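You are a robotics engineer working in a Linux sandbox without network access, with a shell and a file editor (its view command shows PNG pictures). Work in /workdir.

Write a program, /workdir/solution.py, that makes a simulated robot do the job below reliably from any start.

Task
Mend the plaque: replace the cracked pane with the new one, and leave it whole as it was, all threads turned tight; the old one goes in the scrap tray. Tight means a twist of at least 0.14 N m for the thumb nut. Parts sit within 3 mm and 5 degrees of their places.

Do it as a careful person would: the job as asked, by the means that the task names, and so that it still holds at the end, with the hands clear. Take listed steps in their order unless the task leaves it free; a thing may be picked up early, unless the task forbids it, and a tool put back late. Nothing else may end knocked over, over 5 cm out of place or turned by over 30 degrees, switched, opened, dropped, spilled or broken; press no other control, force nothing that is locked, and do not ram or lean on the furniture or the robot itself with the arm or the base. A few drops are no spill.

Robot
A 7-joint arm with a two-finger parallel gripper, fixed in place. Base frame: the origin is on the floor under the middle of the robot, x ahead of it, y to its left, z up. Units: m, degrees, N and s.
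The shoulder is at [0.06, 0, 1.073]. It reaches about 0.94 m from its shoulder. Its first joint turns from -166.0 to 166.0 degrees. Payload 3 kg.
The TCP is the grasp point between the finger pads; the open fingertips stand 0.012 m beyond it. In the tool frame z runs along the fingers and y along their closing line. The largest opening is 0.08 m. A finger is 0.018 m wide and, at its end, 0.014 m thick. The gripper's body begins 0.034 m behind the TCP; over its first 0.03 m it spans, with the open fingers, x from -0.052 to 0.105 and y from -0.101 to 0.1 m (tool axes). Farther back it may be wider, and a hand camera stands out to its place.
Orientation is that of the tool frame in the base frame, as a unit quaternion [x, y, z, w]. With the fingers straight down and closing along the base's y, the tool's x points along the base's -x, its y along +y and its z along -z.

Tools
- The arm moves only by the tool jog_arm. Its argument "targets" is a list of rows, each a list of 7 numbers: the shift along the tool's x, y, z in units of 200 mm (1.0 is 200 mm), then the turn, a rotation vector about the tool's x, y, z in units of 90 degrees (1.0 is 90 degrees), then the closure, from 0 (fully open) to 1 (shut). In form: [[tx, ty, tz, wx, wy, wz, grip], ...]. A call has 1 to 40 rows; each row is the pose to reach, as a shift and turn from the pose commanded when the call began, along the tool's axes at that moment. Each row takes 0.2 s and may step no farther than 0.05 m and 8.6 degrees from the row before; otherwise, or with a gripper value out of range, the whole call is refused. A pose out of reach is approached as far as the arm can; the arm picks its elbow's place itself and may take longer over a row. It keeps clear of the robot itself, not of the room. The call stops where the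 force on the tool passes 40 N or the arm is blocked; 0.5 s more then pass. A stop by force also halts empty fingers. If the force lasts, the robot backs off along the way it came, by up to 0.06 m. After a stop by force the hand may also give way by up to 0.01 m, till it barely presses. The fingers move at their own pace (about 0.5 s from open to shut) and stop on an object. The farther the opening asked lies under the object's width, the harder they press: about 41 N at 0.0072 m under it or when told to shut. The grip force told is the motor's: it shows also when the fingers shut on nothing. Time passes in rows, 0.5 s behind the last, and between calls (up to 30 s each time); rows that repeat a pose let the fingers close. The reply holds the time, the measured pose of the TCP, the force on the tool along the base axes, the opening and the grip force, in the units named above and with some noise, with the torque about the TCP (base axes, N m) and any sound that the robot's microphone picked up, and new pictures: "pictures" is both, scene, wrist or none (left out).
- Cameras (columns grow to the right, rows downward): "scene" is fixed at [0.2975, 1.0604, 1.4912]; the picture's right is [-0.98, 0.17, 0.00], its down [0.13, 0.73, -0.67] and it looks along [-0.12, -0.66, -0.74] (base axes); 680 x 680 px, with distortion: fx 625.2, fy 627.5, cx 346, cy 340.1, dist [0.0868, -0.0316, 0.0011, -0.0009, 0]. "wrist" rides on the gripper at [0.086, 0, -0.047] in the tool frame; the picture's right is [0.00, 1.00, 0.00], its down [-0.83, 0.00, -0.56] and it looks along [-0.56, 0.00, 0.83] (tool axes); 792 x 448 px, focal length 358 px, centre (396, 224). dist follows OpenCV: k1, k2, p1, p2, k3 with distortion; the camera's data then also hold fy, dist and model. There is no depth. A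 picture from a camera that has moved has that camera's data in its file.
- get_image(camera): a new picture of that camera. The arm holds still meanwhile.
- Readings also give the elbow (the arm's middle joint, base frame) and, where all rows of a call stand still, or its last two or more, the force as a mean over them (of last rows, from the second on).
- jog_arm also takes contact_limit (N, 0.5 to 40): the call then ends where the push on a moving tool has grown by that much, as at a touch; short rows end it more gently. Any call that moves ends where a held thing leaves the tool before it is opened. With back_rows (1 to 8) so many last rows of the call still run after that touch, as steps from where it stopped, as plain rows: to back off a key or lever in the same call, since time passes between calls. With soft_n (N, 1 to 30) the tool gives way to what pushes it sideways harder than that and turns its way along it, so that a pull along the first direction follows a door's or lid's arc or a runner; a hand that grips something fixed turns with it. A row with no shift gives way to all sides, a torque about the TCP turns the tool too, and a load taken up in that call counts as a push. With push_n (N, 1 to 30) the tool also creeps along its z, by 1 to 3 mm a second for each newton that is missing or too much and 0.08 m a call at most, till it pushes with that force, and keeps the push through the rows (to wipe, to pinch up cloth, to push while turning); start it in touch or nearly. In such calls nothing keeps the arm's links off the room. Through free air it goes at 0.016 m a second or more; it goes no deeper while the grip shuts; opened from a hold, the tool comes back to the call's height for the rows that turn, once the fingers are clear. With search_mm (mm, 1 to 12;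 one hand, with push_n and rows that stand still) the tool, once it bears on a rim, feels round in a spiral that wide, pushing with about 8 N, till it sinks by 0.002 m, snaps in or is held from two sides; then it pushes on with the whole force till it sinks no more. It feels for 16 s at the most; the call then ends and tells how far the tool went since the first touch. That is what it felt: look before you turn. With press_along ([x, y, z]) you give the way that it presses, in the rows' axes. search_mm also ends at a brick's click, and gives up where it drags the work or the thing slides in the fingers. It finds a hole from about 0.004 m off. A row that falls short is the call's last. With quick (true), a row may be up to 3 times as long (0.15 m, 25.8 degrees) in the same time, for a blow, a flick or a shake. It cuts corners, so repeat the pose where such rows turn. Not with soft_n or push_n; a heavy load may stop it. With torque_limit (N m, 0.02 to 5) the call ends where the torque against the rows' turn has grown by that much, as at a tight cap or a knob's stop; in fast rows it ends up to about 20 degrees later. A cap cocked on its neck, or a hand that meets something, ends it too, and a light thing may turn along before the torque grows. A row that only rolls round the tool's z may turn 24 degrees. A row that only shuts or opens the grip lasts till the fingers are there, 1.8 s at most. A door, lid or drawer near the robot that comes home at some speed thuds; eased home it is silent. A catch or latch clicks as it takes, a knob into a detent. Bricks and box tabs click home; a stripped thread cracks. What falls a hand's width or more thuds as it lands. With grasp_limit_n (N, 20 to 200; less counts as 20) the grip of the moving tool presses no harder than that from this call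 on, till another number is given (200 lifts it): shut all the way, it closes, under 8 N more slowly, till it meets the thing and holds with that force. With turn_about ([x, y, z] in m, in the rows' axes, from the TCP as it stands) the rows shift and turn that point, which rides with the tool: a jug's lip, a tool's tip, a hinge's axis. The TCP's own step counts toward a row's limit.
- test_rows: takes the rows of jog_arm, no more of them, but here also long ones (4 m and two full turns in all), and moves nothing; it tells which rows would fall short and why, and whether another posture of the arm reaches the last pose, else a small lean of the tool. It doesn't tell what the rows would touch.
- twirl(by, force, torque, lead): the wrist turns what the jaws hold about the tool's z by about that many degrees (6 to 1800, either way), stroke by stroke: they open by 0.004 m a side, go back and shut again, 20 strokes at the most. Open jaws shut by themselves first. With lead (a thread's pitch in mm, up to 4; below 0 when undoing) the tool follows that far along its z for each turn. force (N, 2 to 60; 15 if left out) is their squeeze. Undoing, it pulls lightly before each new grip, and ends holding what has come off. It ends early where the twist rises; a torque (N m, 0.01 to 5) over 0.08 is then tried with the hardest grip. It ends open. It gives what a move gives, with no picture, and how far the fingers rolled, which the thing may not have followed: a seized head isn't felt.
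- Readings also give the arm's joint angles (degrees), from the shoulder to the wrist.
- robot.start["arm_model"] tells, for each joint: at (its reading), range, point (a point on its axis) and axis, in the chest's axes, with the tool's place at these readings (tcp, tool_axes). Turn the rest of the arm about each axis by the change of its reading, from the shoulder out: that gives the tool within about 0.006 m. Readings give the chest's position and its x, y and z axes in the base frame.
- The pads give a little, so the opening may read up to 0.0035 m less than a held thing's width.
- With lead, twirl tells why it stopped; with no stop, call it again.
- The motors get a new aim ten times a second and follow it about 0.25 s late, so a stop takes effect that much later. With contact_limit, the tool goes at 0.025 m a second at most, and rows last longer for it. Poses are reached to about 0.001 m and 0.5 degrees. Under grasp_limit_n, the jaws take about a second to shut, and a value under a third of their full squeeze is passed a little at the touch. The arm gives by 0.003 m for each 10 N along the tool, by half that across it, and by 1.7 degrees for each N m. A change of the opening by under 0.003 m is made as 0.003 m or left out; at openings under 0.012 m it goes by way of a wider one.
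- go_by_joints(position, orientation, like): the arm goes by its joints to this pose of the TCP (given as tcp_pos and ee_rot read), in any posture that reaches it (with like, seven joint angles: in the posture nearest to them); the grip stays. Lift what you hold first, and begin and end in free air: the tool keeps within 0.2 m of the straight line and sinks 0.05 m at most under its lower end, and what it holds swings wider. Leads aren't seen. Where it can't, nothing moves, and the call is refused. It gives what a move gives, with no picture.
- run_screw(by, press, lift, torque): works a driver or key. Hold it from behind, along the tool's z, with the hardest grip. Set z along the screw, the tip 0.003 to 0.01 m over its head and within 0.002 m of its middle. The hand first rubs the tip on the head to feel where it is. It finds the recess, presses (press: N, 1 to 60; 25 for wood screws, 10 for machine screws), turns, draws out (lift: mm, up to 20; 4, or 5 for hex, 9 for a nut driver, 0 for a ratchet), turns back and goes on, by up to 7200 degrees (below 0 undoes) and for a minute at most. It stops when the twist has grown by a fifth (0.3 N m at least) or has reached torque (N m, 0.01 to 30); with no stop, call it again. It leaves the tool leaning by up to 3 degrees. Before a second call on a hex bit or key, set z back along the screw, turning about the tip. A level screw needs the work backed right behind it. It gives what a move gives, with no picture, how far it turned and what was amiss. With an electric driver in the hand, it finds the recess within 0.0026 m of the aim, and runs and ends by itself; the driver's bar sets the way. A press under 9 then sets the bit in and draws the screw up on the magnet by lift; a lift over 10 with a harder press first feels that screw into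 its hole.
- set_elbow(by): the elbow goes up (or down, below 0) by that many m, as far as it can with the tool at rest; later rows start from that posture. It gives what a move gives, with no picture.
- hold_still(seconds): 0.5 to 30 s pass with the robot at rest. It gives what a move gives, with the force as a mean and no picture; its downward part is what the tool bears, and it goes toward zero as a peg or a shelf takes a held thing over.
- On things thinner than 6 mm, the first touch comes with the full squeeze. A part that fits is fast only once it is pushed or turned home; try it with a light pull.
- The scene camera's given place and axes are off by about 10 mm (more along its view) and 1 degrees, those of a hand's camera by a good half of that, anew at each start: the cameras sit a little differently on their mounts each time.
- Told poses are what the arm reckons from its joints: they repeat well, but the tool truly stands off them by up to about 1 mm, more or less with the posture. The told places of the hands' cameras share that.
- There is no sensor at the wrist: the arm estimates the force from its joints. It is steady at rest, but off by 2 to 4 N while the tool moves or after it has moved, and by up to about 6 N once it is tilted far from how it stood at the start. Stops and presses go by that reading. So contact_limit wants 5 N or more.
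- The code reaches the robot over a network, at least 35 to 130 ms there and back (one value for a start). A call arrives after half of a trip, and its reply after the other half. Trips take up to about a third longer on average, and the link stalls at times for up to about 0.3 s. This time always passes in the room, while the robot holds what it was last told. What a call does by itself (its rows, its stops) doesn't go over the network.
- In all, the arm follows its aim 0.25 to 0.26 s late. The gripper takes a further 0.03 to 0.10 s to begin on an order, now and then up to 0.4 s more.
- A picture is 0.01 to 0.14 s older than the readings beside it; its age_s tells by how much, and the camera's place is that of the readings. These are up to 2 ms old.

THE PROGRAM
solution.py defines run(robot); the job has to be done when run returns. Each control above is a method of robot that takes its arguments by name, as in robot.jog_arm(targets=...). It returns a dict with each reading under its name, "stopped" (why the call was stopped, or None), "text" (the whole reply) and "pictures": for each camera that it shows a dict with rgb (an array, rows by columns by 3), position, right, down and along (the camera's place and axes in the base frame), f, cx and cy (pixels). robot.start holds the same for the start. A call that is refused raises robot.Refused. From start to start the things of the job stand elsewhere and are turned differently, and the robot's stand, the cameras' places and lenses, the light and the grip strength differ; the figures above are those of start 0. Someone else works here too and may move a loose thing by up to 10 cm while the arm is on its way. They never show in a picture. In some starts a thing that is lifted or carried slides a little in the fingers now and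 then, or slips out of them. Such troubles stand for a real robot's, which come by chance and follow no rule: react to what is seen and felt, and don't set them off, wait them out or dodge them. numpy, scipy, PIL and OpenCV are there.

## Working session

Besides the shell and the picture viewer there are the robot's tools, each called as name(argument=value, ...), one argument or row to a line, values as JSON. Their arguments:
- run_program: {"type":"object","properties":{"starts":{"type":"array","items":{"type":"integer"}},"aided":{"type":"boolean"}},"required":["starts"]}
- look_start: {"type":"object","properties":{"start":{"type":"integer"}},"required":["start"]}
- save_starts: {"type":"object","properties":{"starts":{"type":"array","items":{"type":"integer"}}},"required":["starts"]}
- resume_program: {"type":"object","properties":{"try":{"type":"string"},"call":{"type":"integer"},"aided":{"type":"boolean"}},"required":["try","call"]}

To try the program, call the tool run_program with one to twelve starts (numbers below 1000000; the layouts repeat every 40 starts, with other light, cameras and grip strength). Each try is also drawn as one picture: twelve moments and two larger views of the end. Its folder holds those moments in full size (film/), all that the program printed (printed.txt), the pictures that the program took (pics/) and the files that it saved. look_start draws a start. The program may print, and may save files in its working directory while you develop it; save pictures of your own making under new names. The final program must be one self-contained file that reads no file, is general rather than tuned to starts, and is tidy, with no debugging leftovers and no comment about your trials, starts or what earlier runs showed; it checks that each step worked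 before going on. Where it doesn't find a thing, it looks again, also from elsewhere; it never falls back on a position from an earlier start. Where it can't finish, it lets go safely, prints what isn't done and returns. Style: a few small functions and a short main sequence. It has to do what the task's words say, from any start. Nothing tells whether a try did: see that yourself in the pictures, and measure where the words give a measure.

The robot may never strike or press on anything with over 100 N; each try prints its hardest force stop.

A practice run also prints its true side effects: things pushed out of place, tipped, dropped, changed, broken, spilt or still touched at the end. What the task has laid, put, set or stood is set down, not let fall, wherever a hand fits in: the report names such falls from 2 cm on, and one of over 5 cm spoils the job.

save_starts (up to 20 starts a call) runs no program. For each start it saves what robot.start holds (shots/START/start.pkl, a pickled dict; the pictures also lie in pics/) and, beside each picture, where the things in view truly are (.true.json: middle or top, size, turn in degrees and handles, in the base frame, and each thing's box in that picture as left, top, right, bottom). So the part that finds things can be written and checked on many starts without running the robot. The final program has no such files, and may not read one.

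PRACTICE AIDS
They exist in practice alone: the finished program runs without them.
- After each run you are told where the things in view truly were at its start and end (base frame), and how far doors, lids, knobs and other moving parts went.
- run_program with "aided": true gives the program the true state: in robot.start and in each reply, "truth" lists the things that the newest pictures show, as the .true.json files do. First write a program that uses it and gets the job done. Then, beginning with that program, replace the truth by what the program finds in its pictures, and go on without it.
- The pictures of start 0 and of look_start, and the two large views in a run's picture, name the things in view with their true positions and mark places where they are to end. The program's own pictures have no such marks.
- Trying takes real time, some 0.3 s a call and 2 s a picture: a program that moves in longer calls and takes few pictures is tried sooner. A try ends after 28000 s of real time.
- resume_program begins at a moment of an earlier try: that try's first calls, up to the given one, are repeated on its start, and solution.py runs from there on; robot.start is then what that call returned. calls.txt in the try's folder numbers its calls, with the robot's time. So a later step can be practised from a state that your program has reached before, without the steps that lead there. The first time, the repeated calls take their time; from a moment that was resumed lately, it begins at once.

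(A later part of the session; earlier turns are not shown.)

```bash
cd /workdir && for f in src/d_job.py dev/s2.py src/z_dev.py dev/m.py; do echo "#### $f"; cat $f; done
```

```text
#### src/d_job.py

# ---------------------------------------------------------------- finding the things

def without_red(view):
    red = (view.rgb[..., 0] > 1.8 * view.rgb[..., 1] + 5).astype(np.uint8)
    view.rgb[cv2.dilate(cv2.erode(red, np.ones((5, 5))), np.ones((15, 15))) > 0] = np.nan
    return view


def find_plaque(arm):
    """Find the plaque, and learn from its photo how the hand's camera sits."""
    foot = shift(*arm.shoulder[:2], BENCH_HEIGHT)
    scene = without_red(View(arm.robot.start["pictures"]["scene"]))
    places = [match([scene], PLAQUE, foot, 0.85, range(0, 360, 5), 0.0025)[0]]
    places += [foot @ turn(z=heading) @ shift(0.68) for heading in (60, 25, -10, -45, 95)]
    for place in places:
        x, y = between(foot, place)[:2, 3]
        over = apply(foot, np.r_[np.array([x, y]) * np.clip(np.hypot(x, y) - 0.06, 0.45, 0.72) / np.hypot(x, y), 0.3])
        views = [without_red(view) for view in arm.look(over, [0])]
        guess, _ = match(views, PLAQUE, place, 0.3, range(0, 360, 4), 0.002)
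        guess, score = match(views, PLAQUE, guess, 0.01, np.r_[-3:4, 177:184], 0.001)
        log("## overview", score)
        if score > 0.5:
            stations = ((0, 90), (-0.06, 0), (0.06, 0), (0, -90), (0, -180))
            views = [arm.look(apply(guess, [x, 0, 0.12]), [roll])[0] for x, roll in stations]
            plaque, mount, share = fit_photo(views, guess)
            log("## calib", share, mount[:3, 3], rotvec(mount))
            if share > 0.6:
                arm.mount = mount
                return plaque
    raise Trouble("the plaque was not found")


def locate(views, shape, guess, reach, swing):
    rough, _ = match(views, shape, guess, reach, np.arange(-swing, swing + 1, 2), 0.001)
    return match(views, shape, rough, 0.002, np.arange(-1.5, 1.6, 0.25), 0.0004)


def find_nut(arm, near):
    views = arm.look(near + [0, 0, 0.13], (-135, 0))
    nut, score = match(views, [rings(0.0195, NUT_HEIGHT)], shift(*near), 0.025, [0], 0.0003)
    log("## nut", score, between(arm.robot.F, nut)[:2, 3])
    return nut[:3, 3]


# ---------------------------------------------------------------- the nuts

NUT_OPEN, NUT_SHUT, NUT_GRIP_Z, NUT_CARRY_Z = 0.036, 0.016, 0.0145, 0.072
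FINGERS_DOWN = turn(z=90) @ turn(y=180)


def spin_nut(arm, strokes, way):
    """Turn the nut between the fingers by half turns: way 1 does it up, way -1 undoes it."""
    waypoints, pose, press = [], arm.aim, 0.001 * (way > 0)
    for _ in range(strokes):
        waypoints += [(pose, NUT_SHUT)]
        waypoints += [(shift(z=-press - way * PITCH * angle / 360) @ pose @ turn(z=way * angle), NUT_SHUT)
                      for angle in (0, 90, 180, 180)]
        waypoints += [(waypoints[-1][0], 0.028)]
        pose = shift(z=-way * PITCH / 2) @ pose
        waypoints += [(pose @ turn(z=way * angle), 0.028) for angle in (180, 90, 0)]
    arm.follow(waypoints, swing=23.9)


def remove_nut(arm, plaque, stud, spot):
    pose, like = arm.upright(apply(plaque, [*stud, SEAT_Z + PANE_THICK + NUT_GRIP_Z]), 45)
    arm.travel(shift(z=0.05) @ pose, like)
    arm.grip(NUT_OPEN)
    if arm.move(pose, step=0.005, contact_limit=8):
        raise Trouble("the fingers met something over a nut")
    spin_nut(arm, 11, -1)
    for _ in range(3):
        stop = arm.take(arm.robot.twirl(by=-900, force=20, lead=-1e3 * PITCH, torque=1.0))
        if "come off" in stop:
            break
    else:
        raise Trouble("a nut did not come off")
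    arm.gap = NUT_SHUT
    over = spot @ turn(z=90) @ FINGERS_DOWN
    arm.move(shift(z=BENCH_HEIGHT + NUT_CARRY_Z - arm.aim[2, 3]) @ arm.aim, shift(z=NUT_CARRY_Z) @ over,
             shift(z=NUT_GRIP_Z + 0.014) @ over, grasp_limit_n=200)
    arm.touch(0.02)
    arm.grip(NUT_OPEN)
    arm.rise(0.1)


def fit_nut(arm, plaque, stud, spot):
    nut = find_nut(arm, spot[:3, 3])
    grasp = shift(*(nut - spot[:3, 3])) @ spot @ shift(z=NUT_GRIP_Z) @ turn(z=90) @ FINGERS_DOWN
    arm.travel(shift(z=0.09) @ grasp, arm.upright(nut + [0, 0, 0.1], -85)[1])
    arm.grip(NUT_OPEN)
    arm.move(shift(z=0.02) @ grasp)
    arm.move(grasp, step=0.005)
    arm.grip(NUT_SHUT)
    pose, _ = arm.upright(apply(plaque, [*stud, STUD_Z + NUT_GRIP_Z]), -135)
    arm.move(shift(z=NUT_CARRY_Z - NUT_GRIP_Z) @ grasp, shift(z=0.013) @ pose, step=0.02)
    arm.robot.get_image(camera="wrist")
    arm.touch(0.02, force=5)
    spin_nut(arm, 10, 1)
    for _ in range(4):
        stop = arm.take(arm.robot.twirl(by=900, force=20, lead=1e3 * PITCH, torque=0.2))
        if "torque asked" in stop:
            break
    arm.grip(NUT_OPEN)
    arm.rise(0.06)


# ---------------------------------------------------------------- the panes

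def edge_pose(pivot, length, angle, slope=None, gap=None, depth=0.012):
    """The tool's pose with a pane's straight edge on the lower finger pad, depth from the fingertip.

    The edge lies length from the pivot (y, z) and is raised about it by angle. The fingers point down
    by slope (along the pane if left out) and are open by gap (pinching the edge if left out).
    """
    slope = angle if slope is None else slope
    if gap is None:
        skew = np.radians(slope - angle)
        gap = (0.0035 + 0.0143 * np.sin(skew)) / np.cos(skew)
    return (shift(0, *pivot) @ turn(x=-angle) @ shift(y=-length) @ turn(x=angle - slope)
            @ shift(0, depth - 0.012, gap / 2) @ turn(x=-90) @ turn(y=15))


def reach_edge(arm, pane, pose, gap):
    """Bring the open fingers round a pane's straight edge."""
    x, y, _ = (pane @ pose)[:3, 3] - arm.shoulder
    arm.travel(pane @ shift(0, -0.02, 0.09) @ pose, [np.degrees(np.arctan2(y, x)) + 10, 25, 0, 140, -105, 35, 40])
    arm.grip(gap)
    arm.move(pane @ shift(0, -0.02) @ pose, step=0.02)
    arm.move(pane @ pose, step=0.005)


FAR_STUD_Y = STUDS[0][1]
EDGE_TO_HOLE = PANE_LENGTH / 2 + FAR_STUD_Y


def lift_old_pane(arm, plaque):
    pivot, gap = (FAR_STUD_Y + 0.0065, SEAT_Z), 0.036
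    length = PANE_LENGTH / 2 + pivot[0]
    reach_edge(arm, plaque, edge_pose(pivot, length, 0, 52, gap - 0.006, 0.011), gap)
    arm.move(*[plaque @ edge_pose(pivot, length, angle, 52, gap, 0.011) for angle in range(14)],
             *[plaque @ edge_pose(pivot, length, 13.5, slope, gap, 0.011) for slope in np.linspace(52, 19, 9)])
    if not 0.002 < arm.grip(0) < 0.006:
        raise Trouble("the cracked pane is not in the fingers")
    arm.move(*[plaque @ edge_pose((FAR_STUD_Y, 0.0365 + 0.002 * k), EDGE_TO_HOLE, 19 - 0.7 * k) for k in range(1, 9)])
    arm.rise(0.01)
    arm.move(*[plaque @ edge_pose((0.087, 0.057), PANE_LENGTH, angle) for angle in np.linspace(14, 68, 10)])


def lay_in_tray(arm, tray):
    floor = TRAY_FLOOR_Z + 0.0005
    arm.move(tray @ edge_pose((0.097, floor + 0.05), PANE_LENGTH, 68))
    arm.robot.get_image(camera="wrist")
    arm.move(tray @ edge_pose((0.097, floor + 0.01), PANE_LENGTH, 60))
    arm.move(tray @ edge_pose((0.097, floor), PANE_LENGTH, 60), step=0.003, contact_limit=8)
    arm.grip(0.05)
    steps = [(angle, slope, 0.05) for angle, slope in np.linspace((52, 60), (30, 66), 10)]
    steps += [(angle, 66, 0.06) for angle in np.linspace(30, 8, 10)]
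    arm.follow([(tray @ edge_pose((0.1035, floor), PANE_LENGTH, *step, 0.017), step[2]) for step in steps])
    arm.move(tray @ shift(y=-0.01) @ between(tray, arm.aim), step=0.002)
    arm.rise(0.12)


def feel(arm, point):
    """Bring two fingertips down on what lies at about this point, and return its height."""
    pose, like = arm.upright(point + [0, 0, 0.006], 0)
    arm.travel(shift(z=0.07) @ pose, like)
    arm.grip(0.024)
    arm.move(shift(z=0.014) @ pose, step=0.02)
    return arm.touch(0.03) - 0.012


def slide(arm, *changes):
    """Press on what the fingertips touch and take it through these changes of pose."""
    arm.rise(-0.004)
    arm.move(*[change @ arm.aim for change in changes], step=0.003, swing=2)
    arm.rise(0.06)


def seat_pane(arm, plaque):
    middle = np.r_[np.mean(STUDS, 0), STUD_Z + PANE_THICK]
    for _ in range(6):
        views = arm.look(apply(plaque, [0, 0, 0.17]), (90, -90))
        plaque = fit_photo(views, plaque, arm.mount)[0]
        found = [locate(views, pane_shape(z), plaque, 0.04, 16) for z in (SEAT_Z, SEAT_Z + 0.005, STUD_Z)]
        pane, score = max(found, key=lambda find: find[1])
        log("## seat", [round(f[1], 2) for f in found], between(plaque, pane)[:2, 3] * 1e3, rotvec(between(plaque, pane)))
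        height = feel(arm, (apply(plaque, middle) + apply(pane, middle)) / 2)
        if height < SEAT_Z + PANE_THICK + 0.002:
            arm.rise(0.06)
            return plaque
        wobble = [shift(0.00008 * k * np.cos(k * 0.6), 0.00008 * k * np.sin(k * 0.6), -0.0001 * k) for k in range(32)]
        slide(arm, *[plaque @ step @ np.linalg.inv(pane) for step in wobble])
    raise Trouble("the new pane does not go over the studs")


def lift_new_pane(arm, plaque):
    guess = plaque @ shift(-0.2)
    views = arm.look(apply(guess, [0, 0, 0.17]), (90, -90))
    pane, score = locate(views, pane_shape(BLOCK_Z), guess, 0.06, 20)
    log("## pane", score, between(plaque, pane)[:2, 3])
    feel(arm, apply(pane, [0, 0.008, BLOCK_Z + PANE_THICK]))
    slide(arm, pane @ shift(y=-0.028) @ np.linalg.inv(pane))
    guess = pane @ shift(y=-0.028)
    views = arm.look(apply(guess, [0, 0, 0.17]), (-90, 90))
    pane, score = locate(views, pane_shape(BLOCK_Z), guess, 0.02, 10)
    log("## pane", score, between(plaque, pane)[:2, 3])
    pivot = (0.068, BLOCK_Z)
    length = PANE_LENGTH / 2 + pivot[0]
    reach_edge(arm, pane, edge_pose(pivot, length, 0, 34, 0.020, 0.011), 0.026)
    arm.move(pane @ edge_pose(pivot, length, 0, 28), step=0.005)
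    arm.grip(0)
    arm.move(*[pane @ edge_pose(pivot, length, *step) for step in np.linspace((3, 26), (16, 16), 4)], step=0.005)
    arm.rise(0.035)


def lay_on_studs(arm, plaque):
    arm.move(plaque @ edge_pose((FAR_STUD_Y, 0.06), EDGE_TO_HOLE, 18), step=0.025)
    arm.robot.get_image(camera="wrist")
    arm.move(plaque @ edge_pose((FAR_STUD_Y, STUD_Z), EDGE_TO_HOLE, 17), step=0.003)
    steps = ((15, 22), (13, 28), (10, 32), (7, 35), (4, 37), (1, 39))
    arm.move(*[plaque @ edge_pose((FAR_STUD_Y, STUD_Z), EDGE_TO_HOLE, *step) for step in steps],
             step=0.004, swing=3, contact_limit=20)
    arm.grip(0.03)
    arm.move(arm.aim @ shift(z=-0.025), step=0.005)
    arm.rise(0.1)

#### dev/s2.py
def run(robot):
    arm=Arm(robot)
    plaque=find_plaque(arm); log('## plaque',between(robot.F,plaque)[:2,3]*1e3,rotvec(between(robot.F,plaque)))
    def again():
        p,_,s=fit_photo(arm.look(apply(plaque,[0,0,.15]),(-90,90)),plaque,arm.mount); log('## plaque',s,between(robot.F,p)[:2,3]*1e3,rotvec(between(robot.F,p))); return p
    try:
        spots=[plaque@shift(.115,y) for y in (.06,-.06,0)]
        for stud,spot in zip(STUDS,spots): remove_nut(arm,plaque,stud,spot)
        g=plaque@shift(.24)
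        tray,s=locate(arm.look(apply(g,[0,0,.22]),(-135,45)),TRAY,g,.12,30); log('## tray',s,between(plaque,tray)[:2,3])
        lift_old_pane(arm,again()); lay_in_tray(arm,tray)
        arm.look(apply(g,[0,0,.2]),(90,-90))
        plaque=again()
        lift_new_pane(arm,plaque); lay_on_studs(arm,plaque); seat_pane(arm,plaque)
        for stud,spot in zip(STUDS[::-1],spots[::-1]): fit_nut(arm,again(),stud,spot)
    except Trouble as e:
        print('TROUBLE',e); log(traceback.format_exc()); arm.rise(.1)
        for x in (-.2,.2): arm.look(apply(plaque,[x,0,.2]),(90,-90))
    arm.look(apply(plaque,[0,0,.17]),(90,-90))
#### src/z_dev.py

# ---- development wrapper
import pickle, time, traceback, sys
np.set_printoptions(precision=4, suppress=True, linewidth=200)
_LOG = open('log.txt', 'w')
def log(*a): print(*a, file=_LOG, flush=True)
_SKIP = ('t:', 'tcp_pos', 'ee_rot', 'contact_force', 'ft_torque', 'finger_gap', 'grasp_force', 'joint angles', 'elbow', 'chest', 'joints allow', 'mean force')
_SHORT = {'thumb nut': 'N', 'cracked pane': 'OLD', 'new pane': 'NEW', 'arched plaque': 'PL', 'scrap tray': 'TR'}
class _Spy:
    def __init__(s, robot):
        s.r = robot; s.start = robot.start; s.Refused = robot.Refused; s.n = 0; s.F = np.eye(4); s.seen = {}; s.last = robot.start
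        for t in robot.start.get('truth') or []:
            if t['name'] in ('cracked pane', 'arched plaque') and (robot.start['t'] < 1 or t['name'] == 'arched plaque'):
                B = turn(z=round(t['yaw'] / 45) * 45); c = (B[:3, :3].T @ t['centre']).round(2); s.F = B @ shift(c[0], c[1], .72)
        s.aided = bool(robot.start.get('truth'))
    def __getattr__(s, name):
        def call(**kw):
            s.n += 1
            f = sys._getframe(1); names = []
            while f and f.f_code.co_name != 'run': names.append(f.f_code.co_name); f = f.f_back
            who = '<'.join(n for n in names if n not in ('follow', 'move', '<listcomp>'))[:44]
            try: r = getattr(s.r, name)(**kw)
            except s.Refused as e:
                log(s.n, who, 'REFUSED', e); raise
            if name == 'get_image':
                d = dict(r['pictures'][kw['camera']]); d['truth'] = r.get('truth'); d['F'] = s.F; d['who'] = who; d['q'] = s.last['joint angles']; d['tcp'] = s.last['tcp_pos']; d['quat'] = s.last['ee_rot']
                pickle.dump(d, open(f'{s.n:03d}.pkl', 'wb')); log(s.n, who, 'PIC')
            elif 'tcp_pos' in r:
                s.last = r; B = s.F[:3, :3].T
                log(s.n, who, name[:4], f"t{r['t']:.0f}", (apply(np.linalg.inv(s.F), r['tcp_pos']) * 1e3).round(1), 'F', (B @ r['contact_force']).round(0), 'Tz', r['ft_torque'][2], 'g', round(r['finger_gap'] * 1e3, 1), round(r['grasp_force']),
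                    'q', ' '.join(str(round(v)) for v in r['joint angles']), '|'.join(l for l in r['text'].split('\n') if not l.startswith(_SKIP))[:150])
            out = []
            for t in r.get('truth') or []:
                if t['name'] in _SHORT:
                    c = apply(np.linalg.inv(s.F), t['centre']) * 1e3; yaw = (t['yaw'] - rotvec(s.F)[2] + 180) % 360 - 180
                    k = _SHORT[t['name']]; st = np.r_[c, 0 if k == 'N' else yaw, t['tilt'] / 3]
                    old = s.seen.setdefault(k, [])
                    if not any(abs(o - st).max() < .9 for o in old[-(30 if k == 'N' else 1):]):
                        old.append(st); out.append(f"{k}({c[0]:.1f},{c[1]:.1f},{c[2]:.0f} y{yaw:.0f} t{t['tilt']} h{(t['foot_top_z'][1]-t['foot_top_z'][0])*1e3:.0f})")
            if out: log('      >>', *out)
            return r
        return call
_run = run
def run(robot):
    global SPY
    SPY = _Spy(robot)
    try: _run(SPY)
    except Exception:
        log(traceback.format_exc()); print(traceback.format_exc()[-150:])
#### dev/m.py
import sys,glob,pickle,numpy as np
from PIL import Image
R=sys.argv[1]
R=sorted(glob.glob('/workdir/runs/*'))[int(R)] if R.startswith('-') else sorted(glob.glob(f'/workdir/runs/{R}*'))[0]
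cols=int(sys.argv[2]); ims=[Image.fromarray(pickle.load(open(f'{R}/{n}.pkl','rb'))['rgb']) for n in sys.argv[3:]]
w=max(i.width for i in ims); h=max(i.height for i in ims)
M=Image.new('RGB',(cols*w,-(-len(ims)//cols)*h))
for k,i in enumerate(ims): M.paste(i,((k%cols)*w,(k//cols)*h))
M.save('/workdir/pics/m.jpg',quality=92)
```

```bash
cd /workdir && tail -32 runs/018_start3/log.txt | cut -c1-230; echo; echo ------; tail -36 runs/018_start6/log.txt | cut -c1-230
```

```text
177 fit_nut twir t774 [ 46.5 -69.4  53.3] F [ 1. -0.  0.] Tz 0.13 g 21.7 17 q 112 72 -66 108 78 63 120 fingers rolled: 2.0|strokes: 5|stopped: the arm has no room for the strokes
178 grip<fit_nut jog_ t775 [ 46.5 -69.4  53.3] F [ 1. -0.  0.] Tz 0.11 g 35.5 0 q 112 72 -66 108 78 63 120 
179 rise<fit_nut jog_ t776 [ 46.1 -69.7 112.7] F [1. 1. 1.] Tz 0.16 g 35.5 0 q 119 85 -83 109 88 82 119 
180 travel<look<again go_b t779 [ 140.  -124.2   75.7] F [4. 4. 5.] Tz -0.42 g 35.5 0 q 103 63 -59 104 30 69 25 stops so far: 1, the hardest at 54 N|stopped: the force on the tool passed its limit at 54 N (the readings are from af
      >> NEW(0.9,-0.1,36 y-1 t0 h4) PL(0.2,0.6,22 y-1 t0 h45)
Traceback (most recent call last):
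  File "solution.py", line 533, in run
    for stud,spot in zip(STUDS[::-1],spots[::-1]): fit_nut(arm,again(),stud,spot)
                                                               ~~~~~^^
  File "solution.py", line 523, in again
    p,_,s=fit_photo(arm.look(apply(plaque,[0,0,.15]),(-90,90)),plaque,arm.mount); log('## plaque',s,between(robot.F,p)[:2,3]*1e3,rotvec(between(robot.F,p))); return p
                    ~~~~~~~~^^^^^^^^^^^^^^^^^^^^^^^^^^^^^^^^^^
  File "solution.py", line 288, in look
    self.travel(*self.upright(point, roll))
    ~~~~~~~~~~~^^^^^^^^^^^^^^^^^^^^^^^^^^^^
  File "solution.py", line 262, in travel
    raise Trouble(stop)
<run_path>.Trouble: the force on the tool passed its limit at 54 N (the readings are from after the stop); the commanded pose is now the measured one

181 rise jog_ t781 [ 139.  -124.4  174.2] F [1. 0. 0.] Tz 0.17 g 35.5 0 q 108 56 -67 106 24 76 24 stops so far: 1, the hardest at 54 N
182 travel<look go_b t784 [-200.5   -0.3  199.9] F [0. 0. 1.] Tz 0.05 g 35.5 0 q 71 45 0 74 0 61 90 stops so far: 1, the hardest at 54 N
183 look PIC
184 travel<look go_b t789 [-200.5   -0.6  200. ] F [0. 0. 0.] Tz -0.02 g 35.5 0 q 71 45 1 74 -1 61 -90 stops so far: 1, the hardest at 54 N
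185 look PIC
186 travel<look go_b t794 [199.6   1.1 199.9] F [1. 0. 1.] Tz -0.07 g 35.5 0 q 39 31 0 98 0 51 90 stops so far: 1, the hardest at 54 N
187 look PIC
188 travel<look go_b t800 [199.5   1.4 200.2] F [0. 1. 1.] Tz 0.03 g 35.5 0 q 37 31 3 98 -2 52 -89 stops so far: 1, the hardest at 54 N
189 look PIC
190 travel<look go_b t805 [ -0.4   0.6 169.5] F [ 0. -1.  1.] Tz 0.09 g 35.5 0 q 57 35 -1 96 1 49 90 stops so far: 1, the hardest at 54 N
191 look PIC
192 travel<look go_b t810 [ -0.7   0.4 170. ] F [ 1. -0.  1.] Tz 0.0 g 35.5 0 q 54 35 3 96 -2 50 -88 stops so far: 1, the hardest at 54 N
193 look PIC

------
93 grip<feel<lift_new_pane jog_ t355 [-200.     8.2  110.3] F [-1. -1. -1.] Tz -0.12 g 23.6 0 q 82 66 -8 50 8 61 -3 
94 feel<lift_new_pane jog_ t356 [-199.5    8.3   54.7] F [-1.  0. -1.] Tz -0.11 g 23.6 0 q 81 73 -7 46 8 58 -3 
95 touch<feel<lift_new_pane jog_ t358 [-199.8    8.6   47.2] F [-0. -2. -2.] Tz -0.11 g 23.6 0 q 81 74 -7 44 8 59 -3 stops so far: 1, the hardest at 40 N|stopped in row 6: the force on the tool passed its limit at 40 N (the readin
Traceback (most recent call last):
  File "solution.py", line 532, in run
    lift_new_pane(arm,plaque); lay_on_studs(arm,plaque); seat_pane(arm,plaque)
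    ~~~~~~~~~~~~~^^^^^^^^^^^^
  File "solution.py", line 493, in lift_new_pane
    feel(arm, apply(pane, [0, 0.008, BLOCK_Z + PANE_THICK]))
    ~~~~^^^^^^^^^^^^^^^^^^^^^^^^^^^^^^^^^^^^^^^^^^^^^^^^^^^^
  File "solution.py", line 461, in feel
    return arm.touch(0.03) - 0.012
           ~~~~~~~~~^^^^^^
  File "solution.py", line 245, in touch
    if not self.move(shift(z=-depth) @ start, step=0.002, contact_limit=force):
           ~~~~~~~~~^^^^^^^^^^^^^^^^^^^^^^^^^^^^^^^^^^^^^^^^^^^^^^^^^^^^^^^^^^
  File "solution.py", line 233, in move
    return self.follow([(pose, self.gap) for pose in poses], **options)
           ~~~~~~~~~~~^^^^^^^^^^^^^^^^^^^^^^^^^^^^^^^^^^^^^^^^^^^^^^^^^
  File "solution.py", line 228, in follow
    raise Trouble(stop or "a pose is out of reach")
<run_path>.Trouble: stopped in row 6: the force on the tool passed its limit at 40 N (the readings are from after the stop); the commanded pose is now the measured one

96 rise jog_ t360 [-199.1    8.4  146.2] F [-2. -0. -2.] Tz 0.0 g 23.6 0 q 81 62 -7 51 7 64 -3 stops so far: 1, the hardest at 40 N
97 travel<look go_b t363 [-199.9    0.8  199.7] F [-1. -1. -0.] Tz 0.06 g 23.6 0 q 78 61 0 45 0 74 90 stops so far: 1, the hardest at 40 N
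98 look PIC
99 travel<look go_b t368 [-200.4    0.4  199. ] F [ 0. -1. -1.] Tz 0.01 g 23.6 0 q 76 61 5 45 -4 74 -89 stops so far: 1, the hardest at 40 N
100 look PIC
101 travel<look go_b t373 [200.2   1.3 200.2] F [-2.  0. -2.] Tz -0.08 g 23.6 0 q 48 30 0 98 0 51 90 stops so far: 1, the hardest at 40 N
102 look PIC
103 travel<look go_b t378 [199.8   1.8 200.2] F [-1. -2. -3.] Tz 0.03 g 23.6 0 q 46 30 2 98 -2 51 -89 stops so far: 1, the hardest at 40 N
104 look PIC
105 travel<look go_b t383 [ -0.5   1.1 169.9] F [-0. -0. -1.] Tz -0.13 g 23.6 0 q 65 40 -1 88 1 52 89 stops so far: 1, the hardest at 40 N
106 look PIC
107 travel<look go_b t388 [ -0.4   1.4 169.8] F [-1. -1. -2.] Tz -0.1 g 23.6 0 q 62 40 2 88 -2 53 -88 stops so far: 1, the hardest at 40 N
108 look PIC
```

```bash
cd /workdir && grep -n -A48 "^13[0-9] .*find_nut" runs/018_start3/log.txt | grep -v PIC | head -70 | cut -c1-220
```

```text
192:131 travel<look<find_nut<fit_nut go_b t438 [114.4   0.3 130. ] F [ 0. -0.  0.] Tz 0.02 g 23.9 0 q 44 37 3 100 -3 44 -133 
194:133 travel<look<find_nut<fit_nut go_b t442 [114.4   0.1 129.9] F [1. 1. 1.] Tz -0.01 g 23.9 0 q 46 37 1 100 0 44 0 
196-## nut 0.8933564821879069 [0.1143 0.0011]
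197-135 travel<fit_nut go_b t444 [114.1   0.7 104.6] F [1. 0. 1.] Tz 0.06 g 23.9 0 q 44 40 3 99 -3 42 -87 
198-136 grip<fit_nut jog_ t446 [114.    0.8 104.5] F [1. 0. 1.] Tz 0.06 g 35.9 0 q 44 40 3 99 -3 42 -87 
199-137 fit_nut jog_ t447 [114.    1.1  34.6] F [ 1.  0. -0.] Tz 0.11 g 35.9 0 q 44 48 3 96 -4 36 -86 
200-138 fit_nut jog_ t448 [114.1   0.6  14.6] F [1. 0. 1.] Tz -0.03 g 35.9 0 q 44 50 3 95 -4 34 -86 
201-139 grip<fit_nut jog_ t450 [114.1   0.4  14.3] F [0. 0. 1.] Tz -0.02 g 21.5 26 q 44 50 3 95 -4 34 -86 
202-140 fit_nut jog_ t453 [-48.  -70.1  72.3] F [ 1. -0.  0.] Tz -0.04 g 21.5 26 q 47 38 15 109 -17 34 -124 
203-      >> N(-47.9,-70.1,65 y4 t0 h15)
205-142 touch<fit_nut jog_ t456 [-48.  -69.9  58.2] F [0. 1. 1.] Tz -0.04 g 21.5 26 q 47 40 15 109 -18 33 -124 stopped in row 9: the force on the tool changed by as much as was asked; the commanded pose now lies on the r
206-143 spin_nut<fit_nut jog_ t465 [-48.2 -69.9  56.9] F [ 2.  0. -0.] Tz 0.08 g 28.3 0 q 54 39 8 109 -9 32 -85 
207-144 spin_nut<fit_nut jog_ t475 [-48.8 -70.4  56.1] F [ 1. -0.  0.] Tz -0.02 g 28.3 0 q 64 39 -2 109 2 32 -46 
208-145 spin_nut<fit_nut jog_ t485 [-47.4 -70.1  54.8] F [ 1.  1. -0.] Tz -0.03 g 28.3 0 q 72 40 -10 109 12 32 -9 
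209-146 spin_nut<fit_nut jog_ t496 [-48.5 -70.3  54.5] F [ 1. -1. -1.] Tz 0.08 g 28.3 0 q 82 42 -20 108 24 34 30 
210-147 spin_nut<fit_nut jog_ t506 [-48.  -69.4  53.1] F [0. 0. 3.] Tz -0.15 g 21.5 26 q 81 42 -19 108 23 34 30 
211-148 spin_nut<fit_nut jog_ t508 [-49.  -69.8  52.9] F [ 0.  0. -0.] Tz 0.17 g 28.3 0 q 48 41 14 108 -18 33 -124 
212-149 fit_nut twir t541 [-47.  -69.7  52.6] F [1. 0. 0.] Tz -0.06 g 34.2 0 q 54 40 8 109 -10 32 -39 fingers rolled: 325.0|strokes: 5|stopped: the twist at the wrist rose to the torque asked for
213-      >> N(-47.9,-68.7,45 y34 t0 h15)
214-150 grip<fit_nut jog_ t542 [-47.  -69.7  52.6] F [1. 0. 0.] Tz -0.05 g 37.2 0 q 54 40 8 109 -10 32 -39 
215-151 rise<fit_nut jog_ t544 [-47.1 -70.3 112.2] F [1. 0. 0.] Tz 0.05 g 37.2 0 q 53 33 9 110 -8 38 -40 
216-152 travel<look<again go_b t546 [ -0.1   0.4 150. ] F [1. 0. 0.] Tz 0.11 g 37.2 0 q 54 37 2 96 -2 48 -89 
218-154 travel<look<again go_b t551 [  0.1   0.2 149.8] F [0. 1. 0.] Tz 0.08 g 37.2 0 q 56 37 0 96 0 47 90 
220-## plaque 1.0 [0.2454 0.8351] [ 0.     -0.     -0.1295]
221-156 travel<look<find_nut<fit_nut go_b t557 [114.4 -59.7 129.9] F [0. 0. 2.] Tz 0.06 g 37.2 0 q 48 28 -1 115 0 37 -135 
223-158 travel<look<find_nut<fit_nut go_b t561 [115.  -59.9 129.8] F [1. 0. 0.] Tz 0.0 g 37.2 0 q 46 28 0 115 0 37 0 
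225-## nut 0.906149705251058 [ 0.1158 -0.0593]
226-160 travel<fit_nut go_b t564 [115.7 -59.1 104.7] F [1. 0. 1.] Tz 0.0 g 37.2 0 q 44 31 3 114 -3 35 -86 
227-161 grip<fit_nut jog_ t565 [115.8 -59.1 104.7] F [0. 0. 1.] Tz 0.0 g 37.2 0 q 44 31 3 114 -3 35 -86 
228-162 fit_nut jog_ t566 [115.5 -59.1  34.9] F [1. 1. 0.] Tz -0.05 g 37.2 0 q 44 40 3 112 -4 28 -86 
229-163 fit_nut jog_ t568 [115.6 -59.   14.6] F [0. 0. 1.] Tz 0.02 g 37.2 0 q 44 43 3 110 -4 27 -85 
230-164 grip<fit_nut jog_ t569 [115.5 -59.1  14.6] F [0. 0. 1.] Tz 0.04 g 21.5 26 q 44 43 3 110 -4 27 -85 
231-165 fit_nut jog_ t572 [ 48.6 -69.5  72.1] F [1. 0. 0.] Tz -0.12 g 21.5 26 q 38 36 14 114 -16 32 -125 
232-      >> N(49.0,-69.4,65 y-1 t1 h16)
234-167 touch<fit_nut jog_ t574 [ 47.9 -69.1  58.5] F [1. 1. 2.] Tz 0.08 g 21.5 27 q 40 37 12 114 -15 30 -125 stopped in row 9: the force on the tool changed by as much as was asked; the commanded pose now lies on the ro
235-      >> N(47.6,-69.4,51 y0 t0 h15)
236-168 spin_nut<fit_nut jog_ t584 [ 48.2 -69.9  57.7] F [1. 0. 0.] Tz 0.08 g 28.3 0 q 49 37 4 114 -5 30 -86 
237-169 spin_nut<fit_nut jog_ t594 [ 47.  -70.1  56.5] F [0. 1. 1.] Tz 0.08 g 28.3 0 q 57 37 -4 114 5 30 -49 
238-      >> N(-47.9,-70.1,45 y34 t0 h15)
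239-170 spin_nut<fit_nut jog_ t605 [ 48.4 -69.7  55.4] F [1. 0. 0.] Tz -0.08 g 28.3 0 q 68 38 -14 113 16 30 -11 
240-171 spin_nut<fit_nut jog_ t615 [ 48.4 -70.2  54.1] F [1. 1. 0.] Tz 0.04 g 28.3 0 q 76 40 -22 113 27 32 27 
241-      >> NEW(0.9,-0.1,36 y0 t0 h4)
242-172 spin_nut<fit_nut jog_ t625 [ 48.2 -69.7  53.6] F [ 1. -1.  3.] Tz -0.07 g 21.5 26 q 76 40 -22 113 27 32 28 
243-173 spin_nut<fit_nut jog_ t628 [ 48.6 -69.8  53.6] F [-0.  1.  1.] Tz -0.03 g 28.3 0 q 41 38 11 114 -14 30 -126 
```

```bash
cd /workdir && grep -h "twir" runs/018_start*/log.txt | cut -c1-200; head -12 runs/018_start4/log.txt | cut -c1-400
```

```text
22 remove_nut twir t97 [ 0.1 69.6 63.2] F [ 2. -1.  1.] Tz -0.14 g 21.5 19 q 36 68 38 65 -41 60 -188 fingers rolled: -250.0|strokes: 2|stopped: it has come off its thread and is still held
36 remove_nut twir t183 [ 48.3 -70.6  64.5] F [1. 0. 1.] Tz -0.25 g 21.5 18 q 13 51 47 109 -53 45 -193 fingers rolled: -270.0|strokes: 2|stopped: it has come off its thread and is still held
50 remove_nut twir t269 [-48.5 -69.8  63.5] F [ 0. -0.  1.] Tz -0.14 g 21.5 19 q 24 55 46 102 -52 48 -195 fingers rolled: -270.0|strokes: 2|stopped: it has come off its thread and is still held
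149 fit_nut twir t570 [-47.9 -70.   52.9] F [0. 0. 1.] Tz -0.11 g 34.3 0 q 39 47 28 103 -33 39 -132 fingers rolled: 506.0|strokes: 9|stopped: the twist at the wrist rose to the torque asked for
174 fit_nut twir t710 [ 48.  -70.1  53.5] F [ 1. -0.  0.] Tz -0.14 g 34.2 0 q 26 44 31 110 -38 36 -131 fingers rolled: 514.0|strokes: 8|stopped: the twist at the wrist rose to the torque asked for
199 fit_nut twir t827 [ 0.6 69.2 54.1] F [ 1. -2.  1.] Tz -0.04 g 34.2 0 q 54 62 7 66 -8 53 -38 fingers rolled: 331.0|strokes: 5|stopped: the twist at the wrist rose to the torque asked for
22 remove_nut twir t98 [ 0.1 69.  64.3] F [-2. -2.  2.] Tz 0.0 g 21.6 19 q 23 56 44 97 -50 49 -187 fingers rolled: -260.0|strokes: 2|stopped: it has come off its thread and is still held
36 remove_nut twir t182 [ 47.2 -70.5  64. ] F [-1. -2.  0.] Tz 0.0 g 21.6 19 q 5 42 50 128 -59 37 -195 fingers rolled: -280.0|strokes: 2|stopped: it has come off its thread and is still held
50 remove_nut twir t268 [-48.4 -70.9  63.4] F [-2.  2. -1.] Tz 0.02 g 21.6 19 q 19 44 48 122 -56 39 -189 fingers rolled: -270.0|strokes: 2|stopped: it has come off its thread and is still held
149 fit_nut twir t534 [-48.3 -69.6  52.7] F [-1. -2.  0.] Tz -0.04 g 34.2 0 q 62 32 7 125 -9 24 -28 fingers rolled: 324.0|strokes: 5|stopped: the twist at the wrist rose to the torque asked for
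174 fit_nut twir t652 [ 47.5 -69.8  52.5] F [-2.  1. -0.] Tz 0.07 g 34.2 0 q 54 28 5 132 -7 20 -40 fingers rolled: 308.0|strokes: 5|stopped: the twist at the wrist rose to the torque asked for
199 fit_nut twir t797 [ 0.3 69.2 52.9] F [-3. -0.  0.] Tz 0.01 g 34.2 0 q 39 48 24 98 -28 40 -84 fingers rolled: 603.0|strokes: 8|stopped: the twist at the wrist rose to the torque asked for
22 remove_nut twir t99 [-0.1 69.2 63.4] F [-1. -1. -2.] Tz -0.14 g 21.4 18 q 41 66 39 72 -43 57 -186 fingers rolled: -250.0|strokes: 2|stopped: it has come off its thread and is still held
36 remove_nut twir t186 [ 47.5 -71.2  64. ] F [ 1. -2. -0.] Tz -0.09 g 21.4 18 q 22 49 47 112 -53 43 -192 fingers rolled: -270.0|strokes: 2|stopped: it has come off its thread and is still held
50 remove_nut twir t272 [-48.6 -70.1  63.7] F [-1. -2. -1.] Tz -0.08 g 21.6 18 q 34 55 47 102 -53 48 -194 fingers rolled: -270.0|strokes: 2|stopped: it has come off its thread and is still held
160 fit_nut twir t575 [-47.9 -69.4  52.4] F [ 1. -3.  1.] Tz 0.13 g 34.3 0 q 76 42 0 105 -1 34 -26 fingers rolled: 324.0|strokes: 5|stopped: the twist at the wrist rose to the torque asked for
185 fit_nut twir t722 [ 48.4 -71.1  52.5] F [ 2. -0.  3.] Tz 0.15 g 34.3 0 q 34 44 34 113 -41 36 -146 fingers rolled: 552.0|strokes: 8|stopped: the twist at the wrist rose to the torque asked for
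210 fit_nut twir t843 [ 0.6 69.  51.9] F [ 3. -2.  0.] Tz 0.01 g 34.3 0 q 65 58 3 74 -3 49 -40 fingers rolled: 330.0|strokes: 5|stopped: the twist at the wrist rose to the torque asked for
22 remove_nut twir t96 [ 0.2 68.9 63.6] F [ 1.  2. -1.] Tz 0.07 g 21.6 17 q 23 66 42 72 -46 58 -195 fingers rolled: -260.0|strokes: 2|stopped: it has come off its thread and is still held
36 remove_nut twir t182 [ 47.8 -70.1  64. ] F [ 3.  2. -1.] Tz -0.06 g 21.6 17 q 3 49 46 112 -53 43 -192 fingers rolled: -270.0|strokes: 2|stopped: it has come off its thread and is still held
50 remove_nut twir t267 [-48.4 -71.1  63.8] F [ 4.  2. -2.] Tz -0.03 g 21.6 21 q 13 51 46 109 -53 45 -193 fingers rolled: -270.0|strokes: 2|stopped: it has come off its thread and is still held
149 fit_nut twir t546 [-48.5 -69.9  52.7] F [ 1.  4. -1.] Tz -0.05 g 34.3 0 q 56 38 2 112 -2 30 -10 fingers rolled: 352.0|strokes: 5|stopped: the twist at the wrist rose to the torque asked for
174 fit_nut twir t659 [ 48.3 -70.4  52.4] F [ 2.  3. -1.] Tz 0.05 g 34.6 0 q 44 37 4 115 -5 29 -33 fingers rolled: 335.0|strokes: 4|stopped: the twist at the wrist rose to the torque asked for
22 remove_nut twir t103 [-0.  67.  64.7] F [ 1.  2. -0.] Tz 0.09 g 21.6 18 q 45 75 29 46 -32 61 -185 fingers rolled: -240.0|strokes: 2|stopped: it has come off its thread and is still held
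36 remove_nut twir t193 [ 47.2 -71.   64.3] F [1. 1. 1.] Tz -0.06 g 21.6 19 q 19 55 44 97 -49 49 -187 fingers rolled: -260.0|strokes: 2|stopped: it has come off its thread and is still held
50 remove_nut twir t283 [-48.8 -71.4  63.7] F [ 3.  2. -1.] Tz 0.16 g 21.6 19 q 29 59 44 90 -50 52 -189 fingers rolled: -260.0|strokes: 2|stopped: it has come off its thread and is still held
160 fit_nut twir t572 [-48.9 -71.3  51.8] F [ 1. -0.  0.] Tz 0.0 g 34.5 0 q 58 49 8 92 -10 40 -40 fingers rolled: 315.0|strokes: 4|stopped: the twist at the wrist rose to the torque asked for
185 fit_nut twir t737 [ 47.5 -70.9  51.7] F [0. 1. 1.] Tz 0.01 g 34.2 0 q 51 45 6 100 -8 36 20 fingers rolled: 859.0|strokes: 10
186 fit_nut twir t748 [ 47.4 -70.9  51.9] F [ 1.  2. -0.] Tz 0.02 g 34.5 0 q 53 44 4 100 -5 36 29 fingers rolled: 2.0|strokes: 2|stopped: the twist at the wrist rose to the torque asked for
211 fit_nut twir t873 [ 0.8 67.9 52.9] F [1. 1. 0.] Tz 0.07 g 34.5 0 q 54 74 9 45 -10 58 -47 fingers rolled: 321.0|strokes: 5|stopped: the twist at the wrist rose to the torque asked for
22 remove_nut twir t96 [ 1.  69.6 63.7] F [ 0. -1. -0.] Tz -0.13 g 21.4 18 q 42 70 36 58 -39 62 -191 fingers rolled: -250.0|strokes: 2|stopped: it has come off its thread and is still held
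36 remove_nut twir t180 [ 48.1 -70.7  63.5] F [ 0. -1. -0.] Tz 0.0 g 21.4 17 q 18 53 47 106 -54 47 -193 fingers rolled: -270.0|strokes: 2|stopped: it has come off its thread and is still held
50 remove_nut twir t265 [-48.1 -70.3  63.5] F [-0. -0. -0.] Tz -0.1 g 21.4 18 q 30 57 47 97 -53 50 -196 fingers rolled: -270.0|strokes: 2|stopped: it has come off its thread and is still held
149 fit_nut twir t525 [-47.1 -69.9  53.3] F [1. 0. 1.] Tz -0.07 g 34.7 0 q 63 44 8 100 -9 36 -33 fingers rolled: 315.0|strokes: 4|stopped: the twist at the wrist rose to the torque asked for
174 fit_nut twir t658 [ 47.7 -70.2  53.5] F [ 1. -1.  1.] Tz -0.07 g 34.2 0 q 32 46 31 107 -36 38 -129 fingers rolled: 513.0|strokes: 7|stopped: the twist at the wrist rose to the torque asked for
22 remove_nut twir t95 [ 0.1 69.  64.3] F [-1. -2.  0.] Tz 0.02 g 21.6 20 q 29 67 41 69 -45 59 -186 fingers rolled: -250.0|strokes: 2|stopped: it has come off its thread and is still held
36 remove_nut twir t180 [ 48.8 -69.9  63.7] F [-2.  1.  0.] Tz -0.05 g 21.6 19 q 8 50 46 111 -53 44 -192 fingers rolled: -270.0|strokes: 2|stopped: it has come off its thread and is still held
50 remove_nut twir t266 [-47.4 -70.3  63.9] F [-2.  1.  0.] Tz -0.01 g 21.6 20 q 18 53 47 106 -54 46 -193 fingers rolled: -270.0|strokes: 2|stopped: it has come off its thread and is still held
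149 fit_nut twir t549 [-47.6 -69.9  52.4] F [-1.  0. -0.] Tz 0.01 g 34.4 0 q 32 46 31 107 -37 38 -131 fingers rolled: 513.0|strokes: 7|stopped: the twist at the wrist rose to the torque asked for
174 fit_nut twir t690 [ 48.8 -70.3  52.9] F [-1. -1.  1.] Tz 0.05 g 34.4 0 q 24 42 28 112 -34 34 -117 fingers rolled: 514.0|strokes: 8|stopped: the twist at the wrist rose to the torque asked for
199 fit_nut twir t809 [-0.7 68.7 53.1] F [-1. -2.  2.] Tz 0.1 g 34.4 0 q 50 59 7 71 -8 50 -40 fingers rolled: 305.0|strokes: 5|stopped: the twist at the wrist rose to the torque asked for
22 remove_nut twir t96 [-0.7 69.2 64.1] F [1. 0. 0.] Tz -0.02 g 21.7 17 q 29 67 41 69 -45 59 -186 fingers rolled: -250.0|strokes: 2|stopped: it has come off its thread and is still held
36 remove_nut twir t182 [ 47.6 -70.4  63.2] F [0. 1. 0.] Tz 0.06 g 21.7 18 q 8 50 47 110 -53 44 -192 fingers rolled: -270.0|strokes: 2|stopped: it has come off its thread and is still held
50 remove_nut twir t268 [-47.7 -71.   63.3] F [0. 0. 1.] Tz 0.04 g 21.7 17 q 18 53 47 106 -54 47 -193 fingers rolled: -270.0|strokes: 2|stopped: it has come off its thread and is still held
149 fit_nut twir t541 [-47.  -69.7  52.6] F [1. 0. 0.] Tz -0.06 g 34.2 0 q 54 40 8 109 -10 32 -39 fingers rolled: 325.0|strokes: 5|stopped: the twist at the wrist rose to the torque asked for
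174 fit_nut twir t692 [ 46.5 -69.4  53.3] F [ 1. -0.  0.] Tz 0.08 g 34.6 0 q 112 72 -66 108 78 63 120 fingers rolled: 571.0|strokes: 10
175 fit_nut twir t720 [ 46.5 -69.4  53.3] F [ 1. -0.  0.] Tz 0.1 g 21.7 17 q 112 72 -66 108 78 63 120 fingers rolled: 2.0|strokes: 5|stopped: the arm has no room for the strokes
176 fit_nut twir t746 [ 46.5 -69.4  53.3] F [ 1. -0.  0.] Tz 0.11 g 21.7 17 q 112 72 -66 108 78 63 120 fingers rolled: 2.0|strokes: 5|stopped: the arm has no room for the strokes
177 fit_nut twir t774 [ 46.5 -69.4  53.3] F [ 1. -0.  0.] Tz 0.13 g 21.7 17 q 112 72 -66 108 78 63 120 fingers rolled: 2.0|strokes: 5|stopped: the arm has no room for the strokes
22 remove_nut twir t96 [ 1.7 68.3 64.2] F [-1. -0. -1.] Tz -0.12 g 21.6 17 q 42 70 36 59 -39 62 -190 fingers rolled: -250.0|strokes: 2|stopped: it has come off its thread and is still held
36 remove_nut twir t181 [ 49.1 -69.9  64.1] F [-1.  1. -2.] Tz -0.1 g 21.6 17 q 18 53 47 105 -54 47 -193 fingers rolled: -270.0|strokes: 2|stopped: it has come off its thread and is still held
50 remove_nut twir t266 [-46.7 -71.   64.1] F [-0. -1. -1.] Tz 0.03 g 21.6 17 q 30 57 47 97 -53 50 -196 fingers rolled: -270.0|strokes: 2|stopped: it has come off its thread and is still held
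22 remove_nut twir t100 [ 0.6 69.  63.4] F [ 0.  0. -0.] Tz 0.1 g 21.5 20 q 34 64 42 78 -46 56 -193 fingers rolled: -260.0|strokes: 2|stopped: it has come off its thread and is still held
36 remove_nut twir t186 [ 47.4 -70.6  63.3] F [-0.  1. -1.] Tz 0.05 g 21.5 20 q 16 47 47 116 -54 41 -190 fingers rolled: -270.0|strokes: 2|stopped: it has come off its thread and is still held
50 remove_nut twir t274 [-47.  -70.9  63.9] F [1. 0. 0.] Tz 0.06 g 21.5 20 q 28 51 46 108 -53 45 -193 fingers rolled: -270.0|strokes: 2|stopped: it has come off its thread and is still held
149 fit_nut twir t550 [-48.2 -69.8  53.1] F [-0.  1.  0.] Tz 0.05 g 34.2 0 q 64 39 8 111 -10 30 -31 fingers rolled: 324.0|strokes: 5|stopped: the twist at the wrist rose to the torque asked for
174 fit_nut twir t663 [ 47.7 -69.3  52.2] F [-1.  2. -1.] Tz 0.01 g 34.6 0 q 58 35 6 119 -7 26 -39 fingers rolled: 324.0|strokes: 4|stopped: the twist at the wrist rose to the torque asked for
199 fit_nut twir t778 [ 0.1 68.6 52.4] F [-1.  1. -2.] Tz 0.1 g 34.6 0 q 59 55 6 80 -7 46 -35 fingers rolled: 305.0|strokes: 4|stopped: the twist at the wrist rose to the torque asked for
22 remove_nut twir t96 [ 0.6 68.  63.7] F [ 0. -1.  2.] Tz -0.1 g 21.6 21 q 36 68 38 65 -41 60 -188 fingers rolled: -250.0|strokes: 2|stopped: it has come off its thread and is still held
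36 remove_nut twir t180 [ 47.  -70.1  63.5] F [-0. -0.  0.] Tz -0.02 g 21.6 21 q 14 51 46 108 -53 45 -192 fingers rolled: -270.0|strokes: 2|stopped: it has come off its thread and is still held
50 remove_nut twir t265 [-49.  -71.   63.5] F [-0.  0.  1.] Tz -0.09 g 21.6 21 q 24 54 46 102 -52 48 -194 fingers rolled: -270.0|strokes: 2|stopped: it has come off its thread and is still held
149 fit_nut twir t531 [-48.2 -70.9  53. ] F [-0.  0. -0.] Tz -0.05 g 34.2 0 q 59 42 7 105 -9 34 -36 fingers rolled: 315.0|strokes: 5|stopped: the twist at the wrist rose to the torque asked for
174 fit_nut twir t666 [ 48.  -70.8  52.2] F [-0.  0.  1.] Tz 0.02 g 34.2 0 q 25 45 33 109 -39 37 -134 fingers rolled: 513.0|strokes: 7|stopped: the twist at the wrist rose to the torque asked for
199 fit_nut twir t785 [ 0.7 69.4 52.4] F [-0.  1.  1.] Tz 0.02 g 34.2 0 q 54 62 8 66 -9 52 -41 fingers rolled: 305.0|strokes: 5|stopped: the twist at the wrist rose to the torque asked for
1 travel<look<find_plaque REFUSED it found no way there; nothing moved
2 travel<look<find_plaque jog_ t4 [-241.1 -399.4  358.5] F [ 1. -1. -2.] Tz 0.02 g 80.1 0 q 14 -59 78 112 57 89 79 
      >> NEW(-199.8,-0.5,32 y0 t0 h4) N(-48.5,-69.8,45 y0 t0 h15) N(47.7,-69.8,45 y0 t0 h15) N(-0.4,68.8,45 y0 t0 h15) OLD(-0.4,-0.5,36 y0 t0 h4)
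3 travel<look<find_plaque REFUSED it found no way there; nothing moved
4 travel<look<find_plaque jog_ t6 [-241.3 -399.9  379. ] F [ 0.  0. -2.] Tz -0.07 g 80.1 0 q 14 -58 76 111 56 90 80 
5 travel<look<find_plaque jog_ t8 [-124.2 -251.1  343.4] F [-2. -0. -1.] Tz 0.02 g 80.1 0 q -6 -80 69 119 70 103 17 out of reach, approached as far as the arm can: row 6 (row 6: the arm would meet the robot's body; short by 0.038 m and 7.0 degrees)
      >> PL(-0.4,-0.5,22 y0 t0 h44)
Traceback (most recent call last):
  File "solution.py", line 584, in run
    try: _run(SPY)
         ~~~~^^^^^
  File "solution.py", line 521, in run
```

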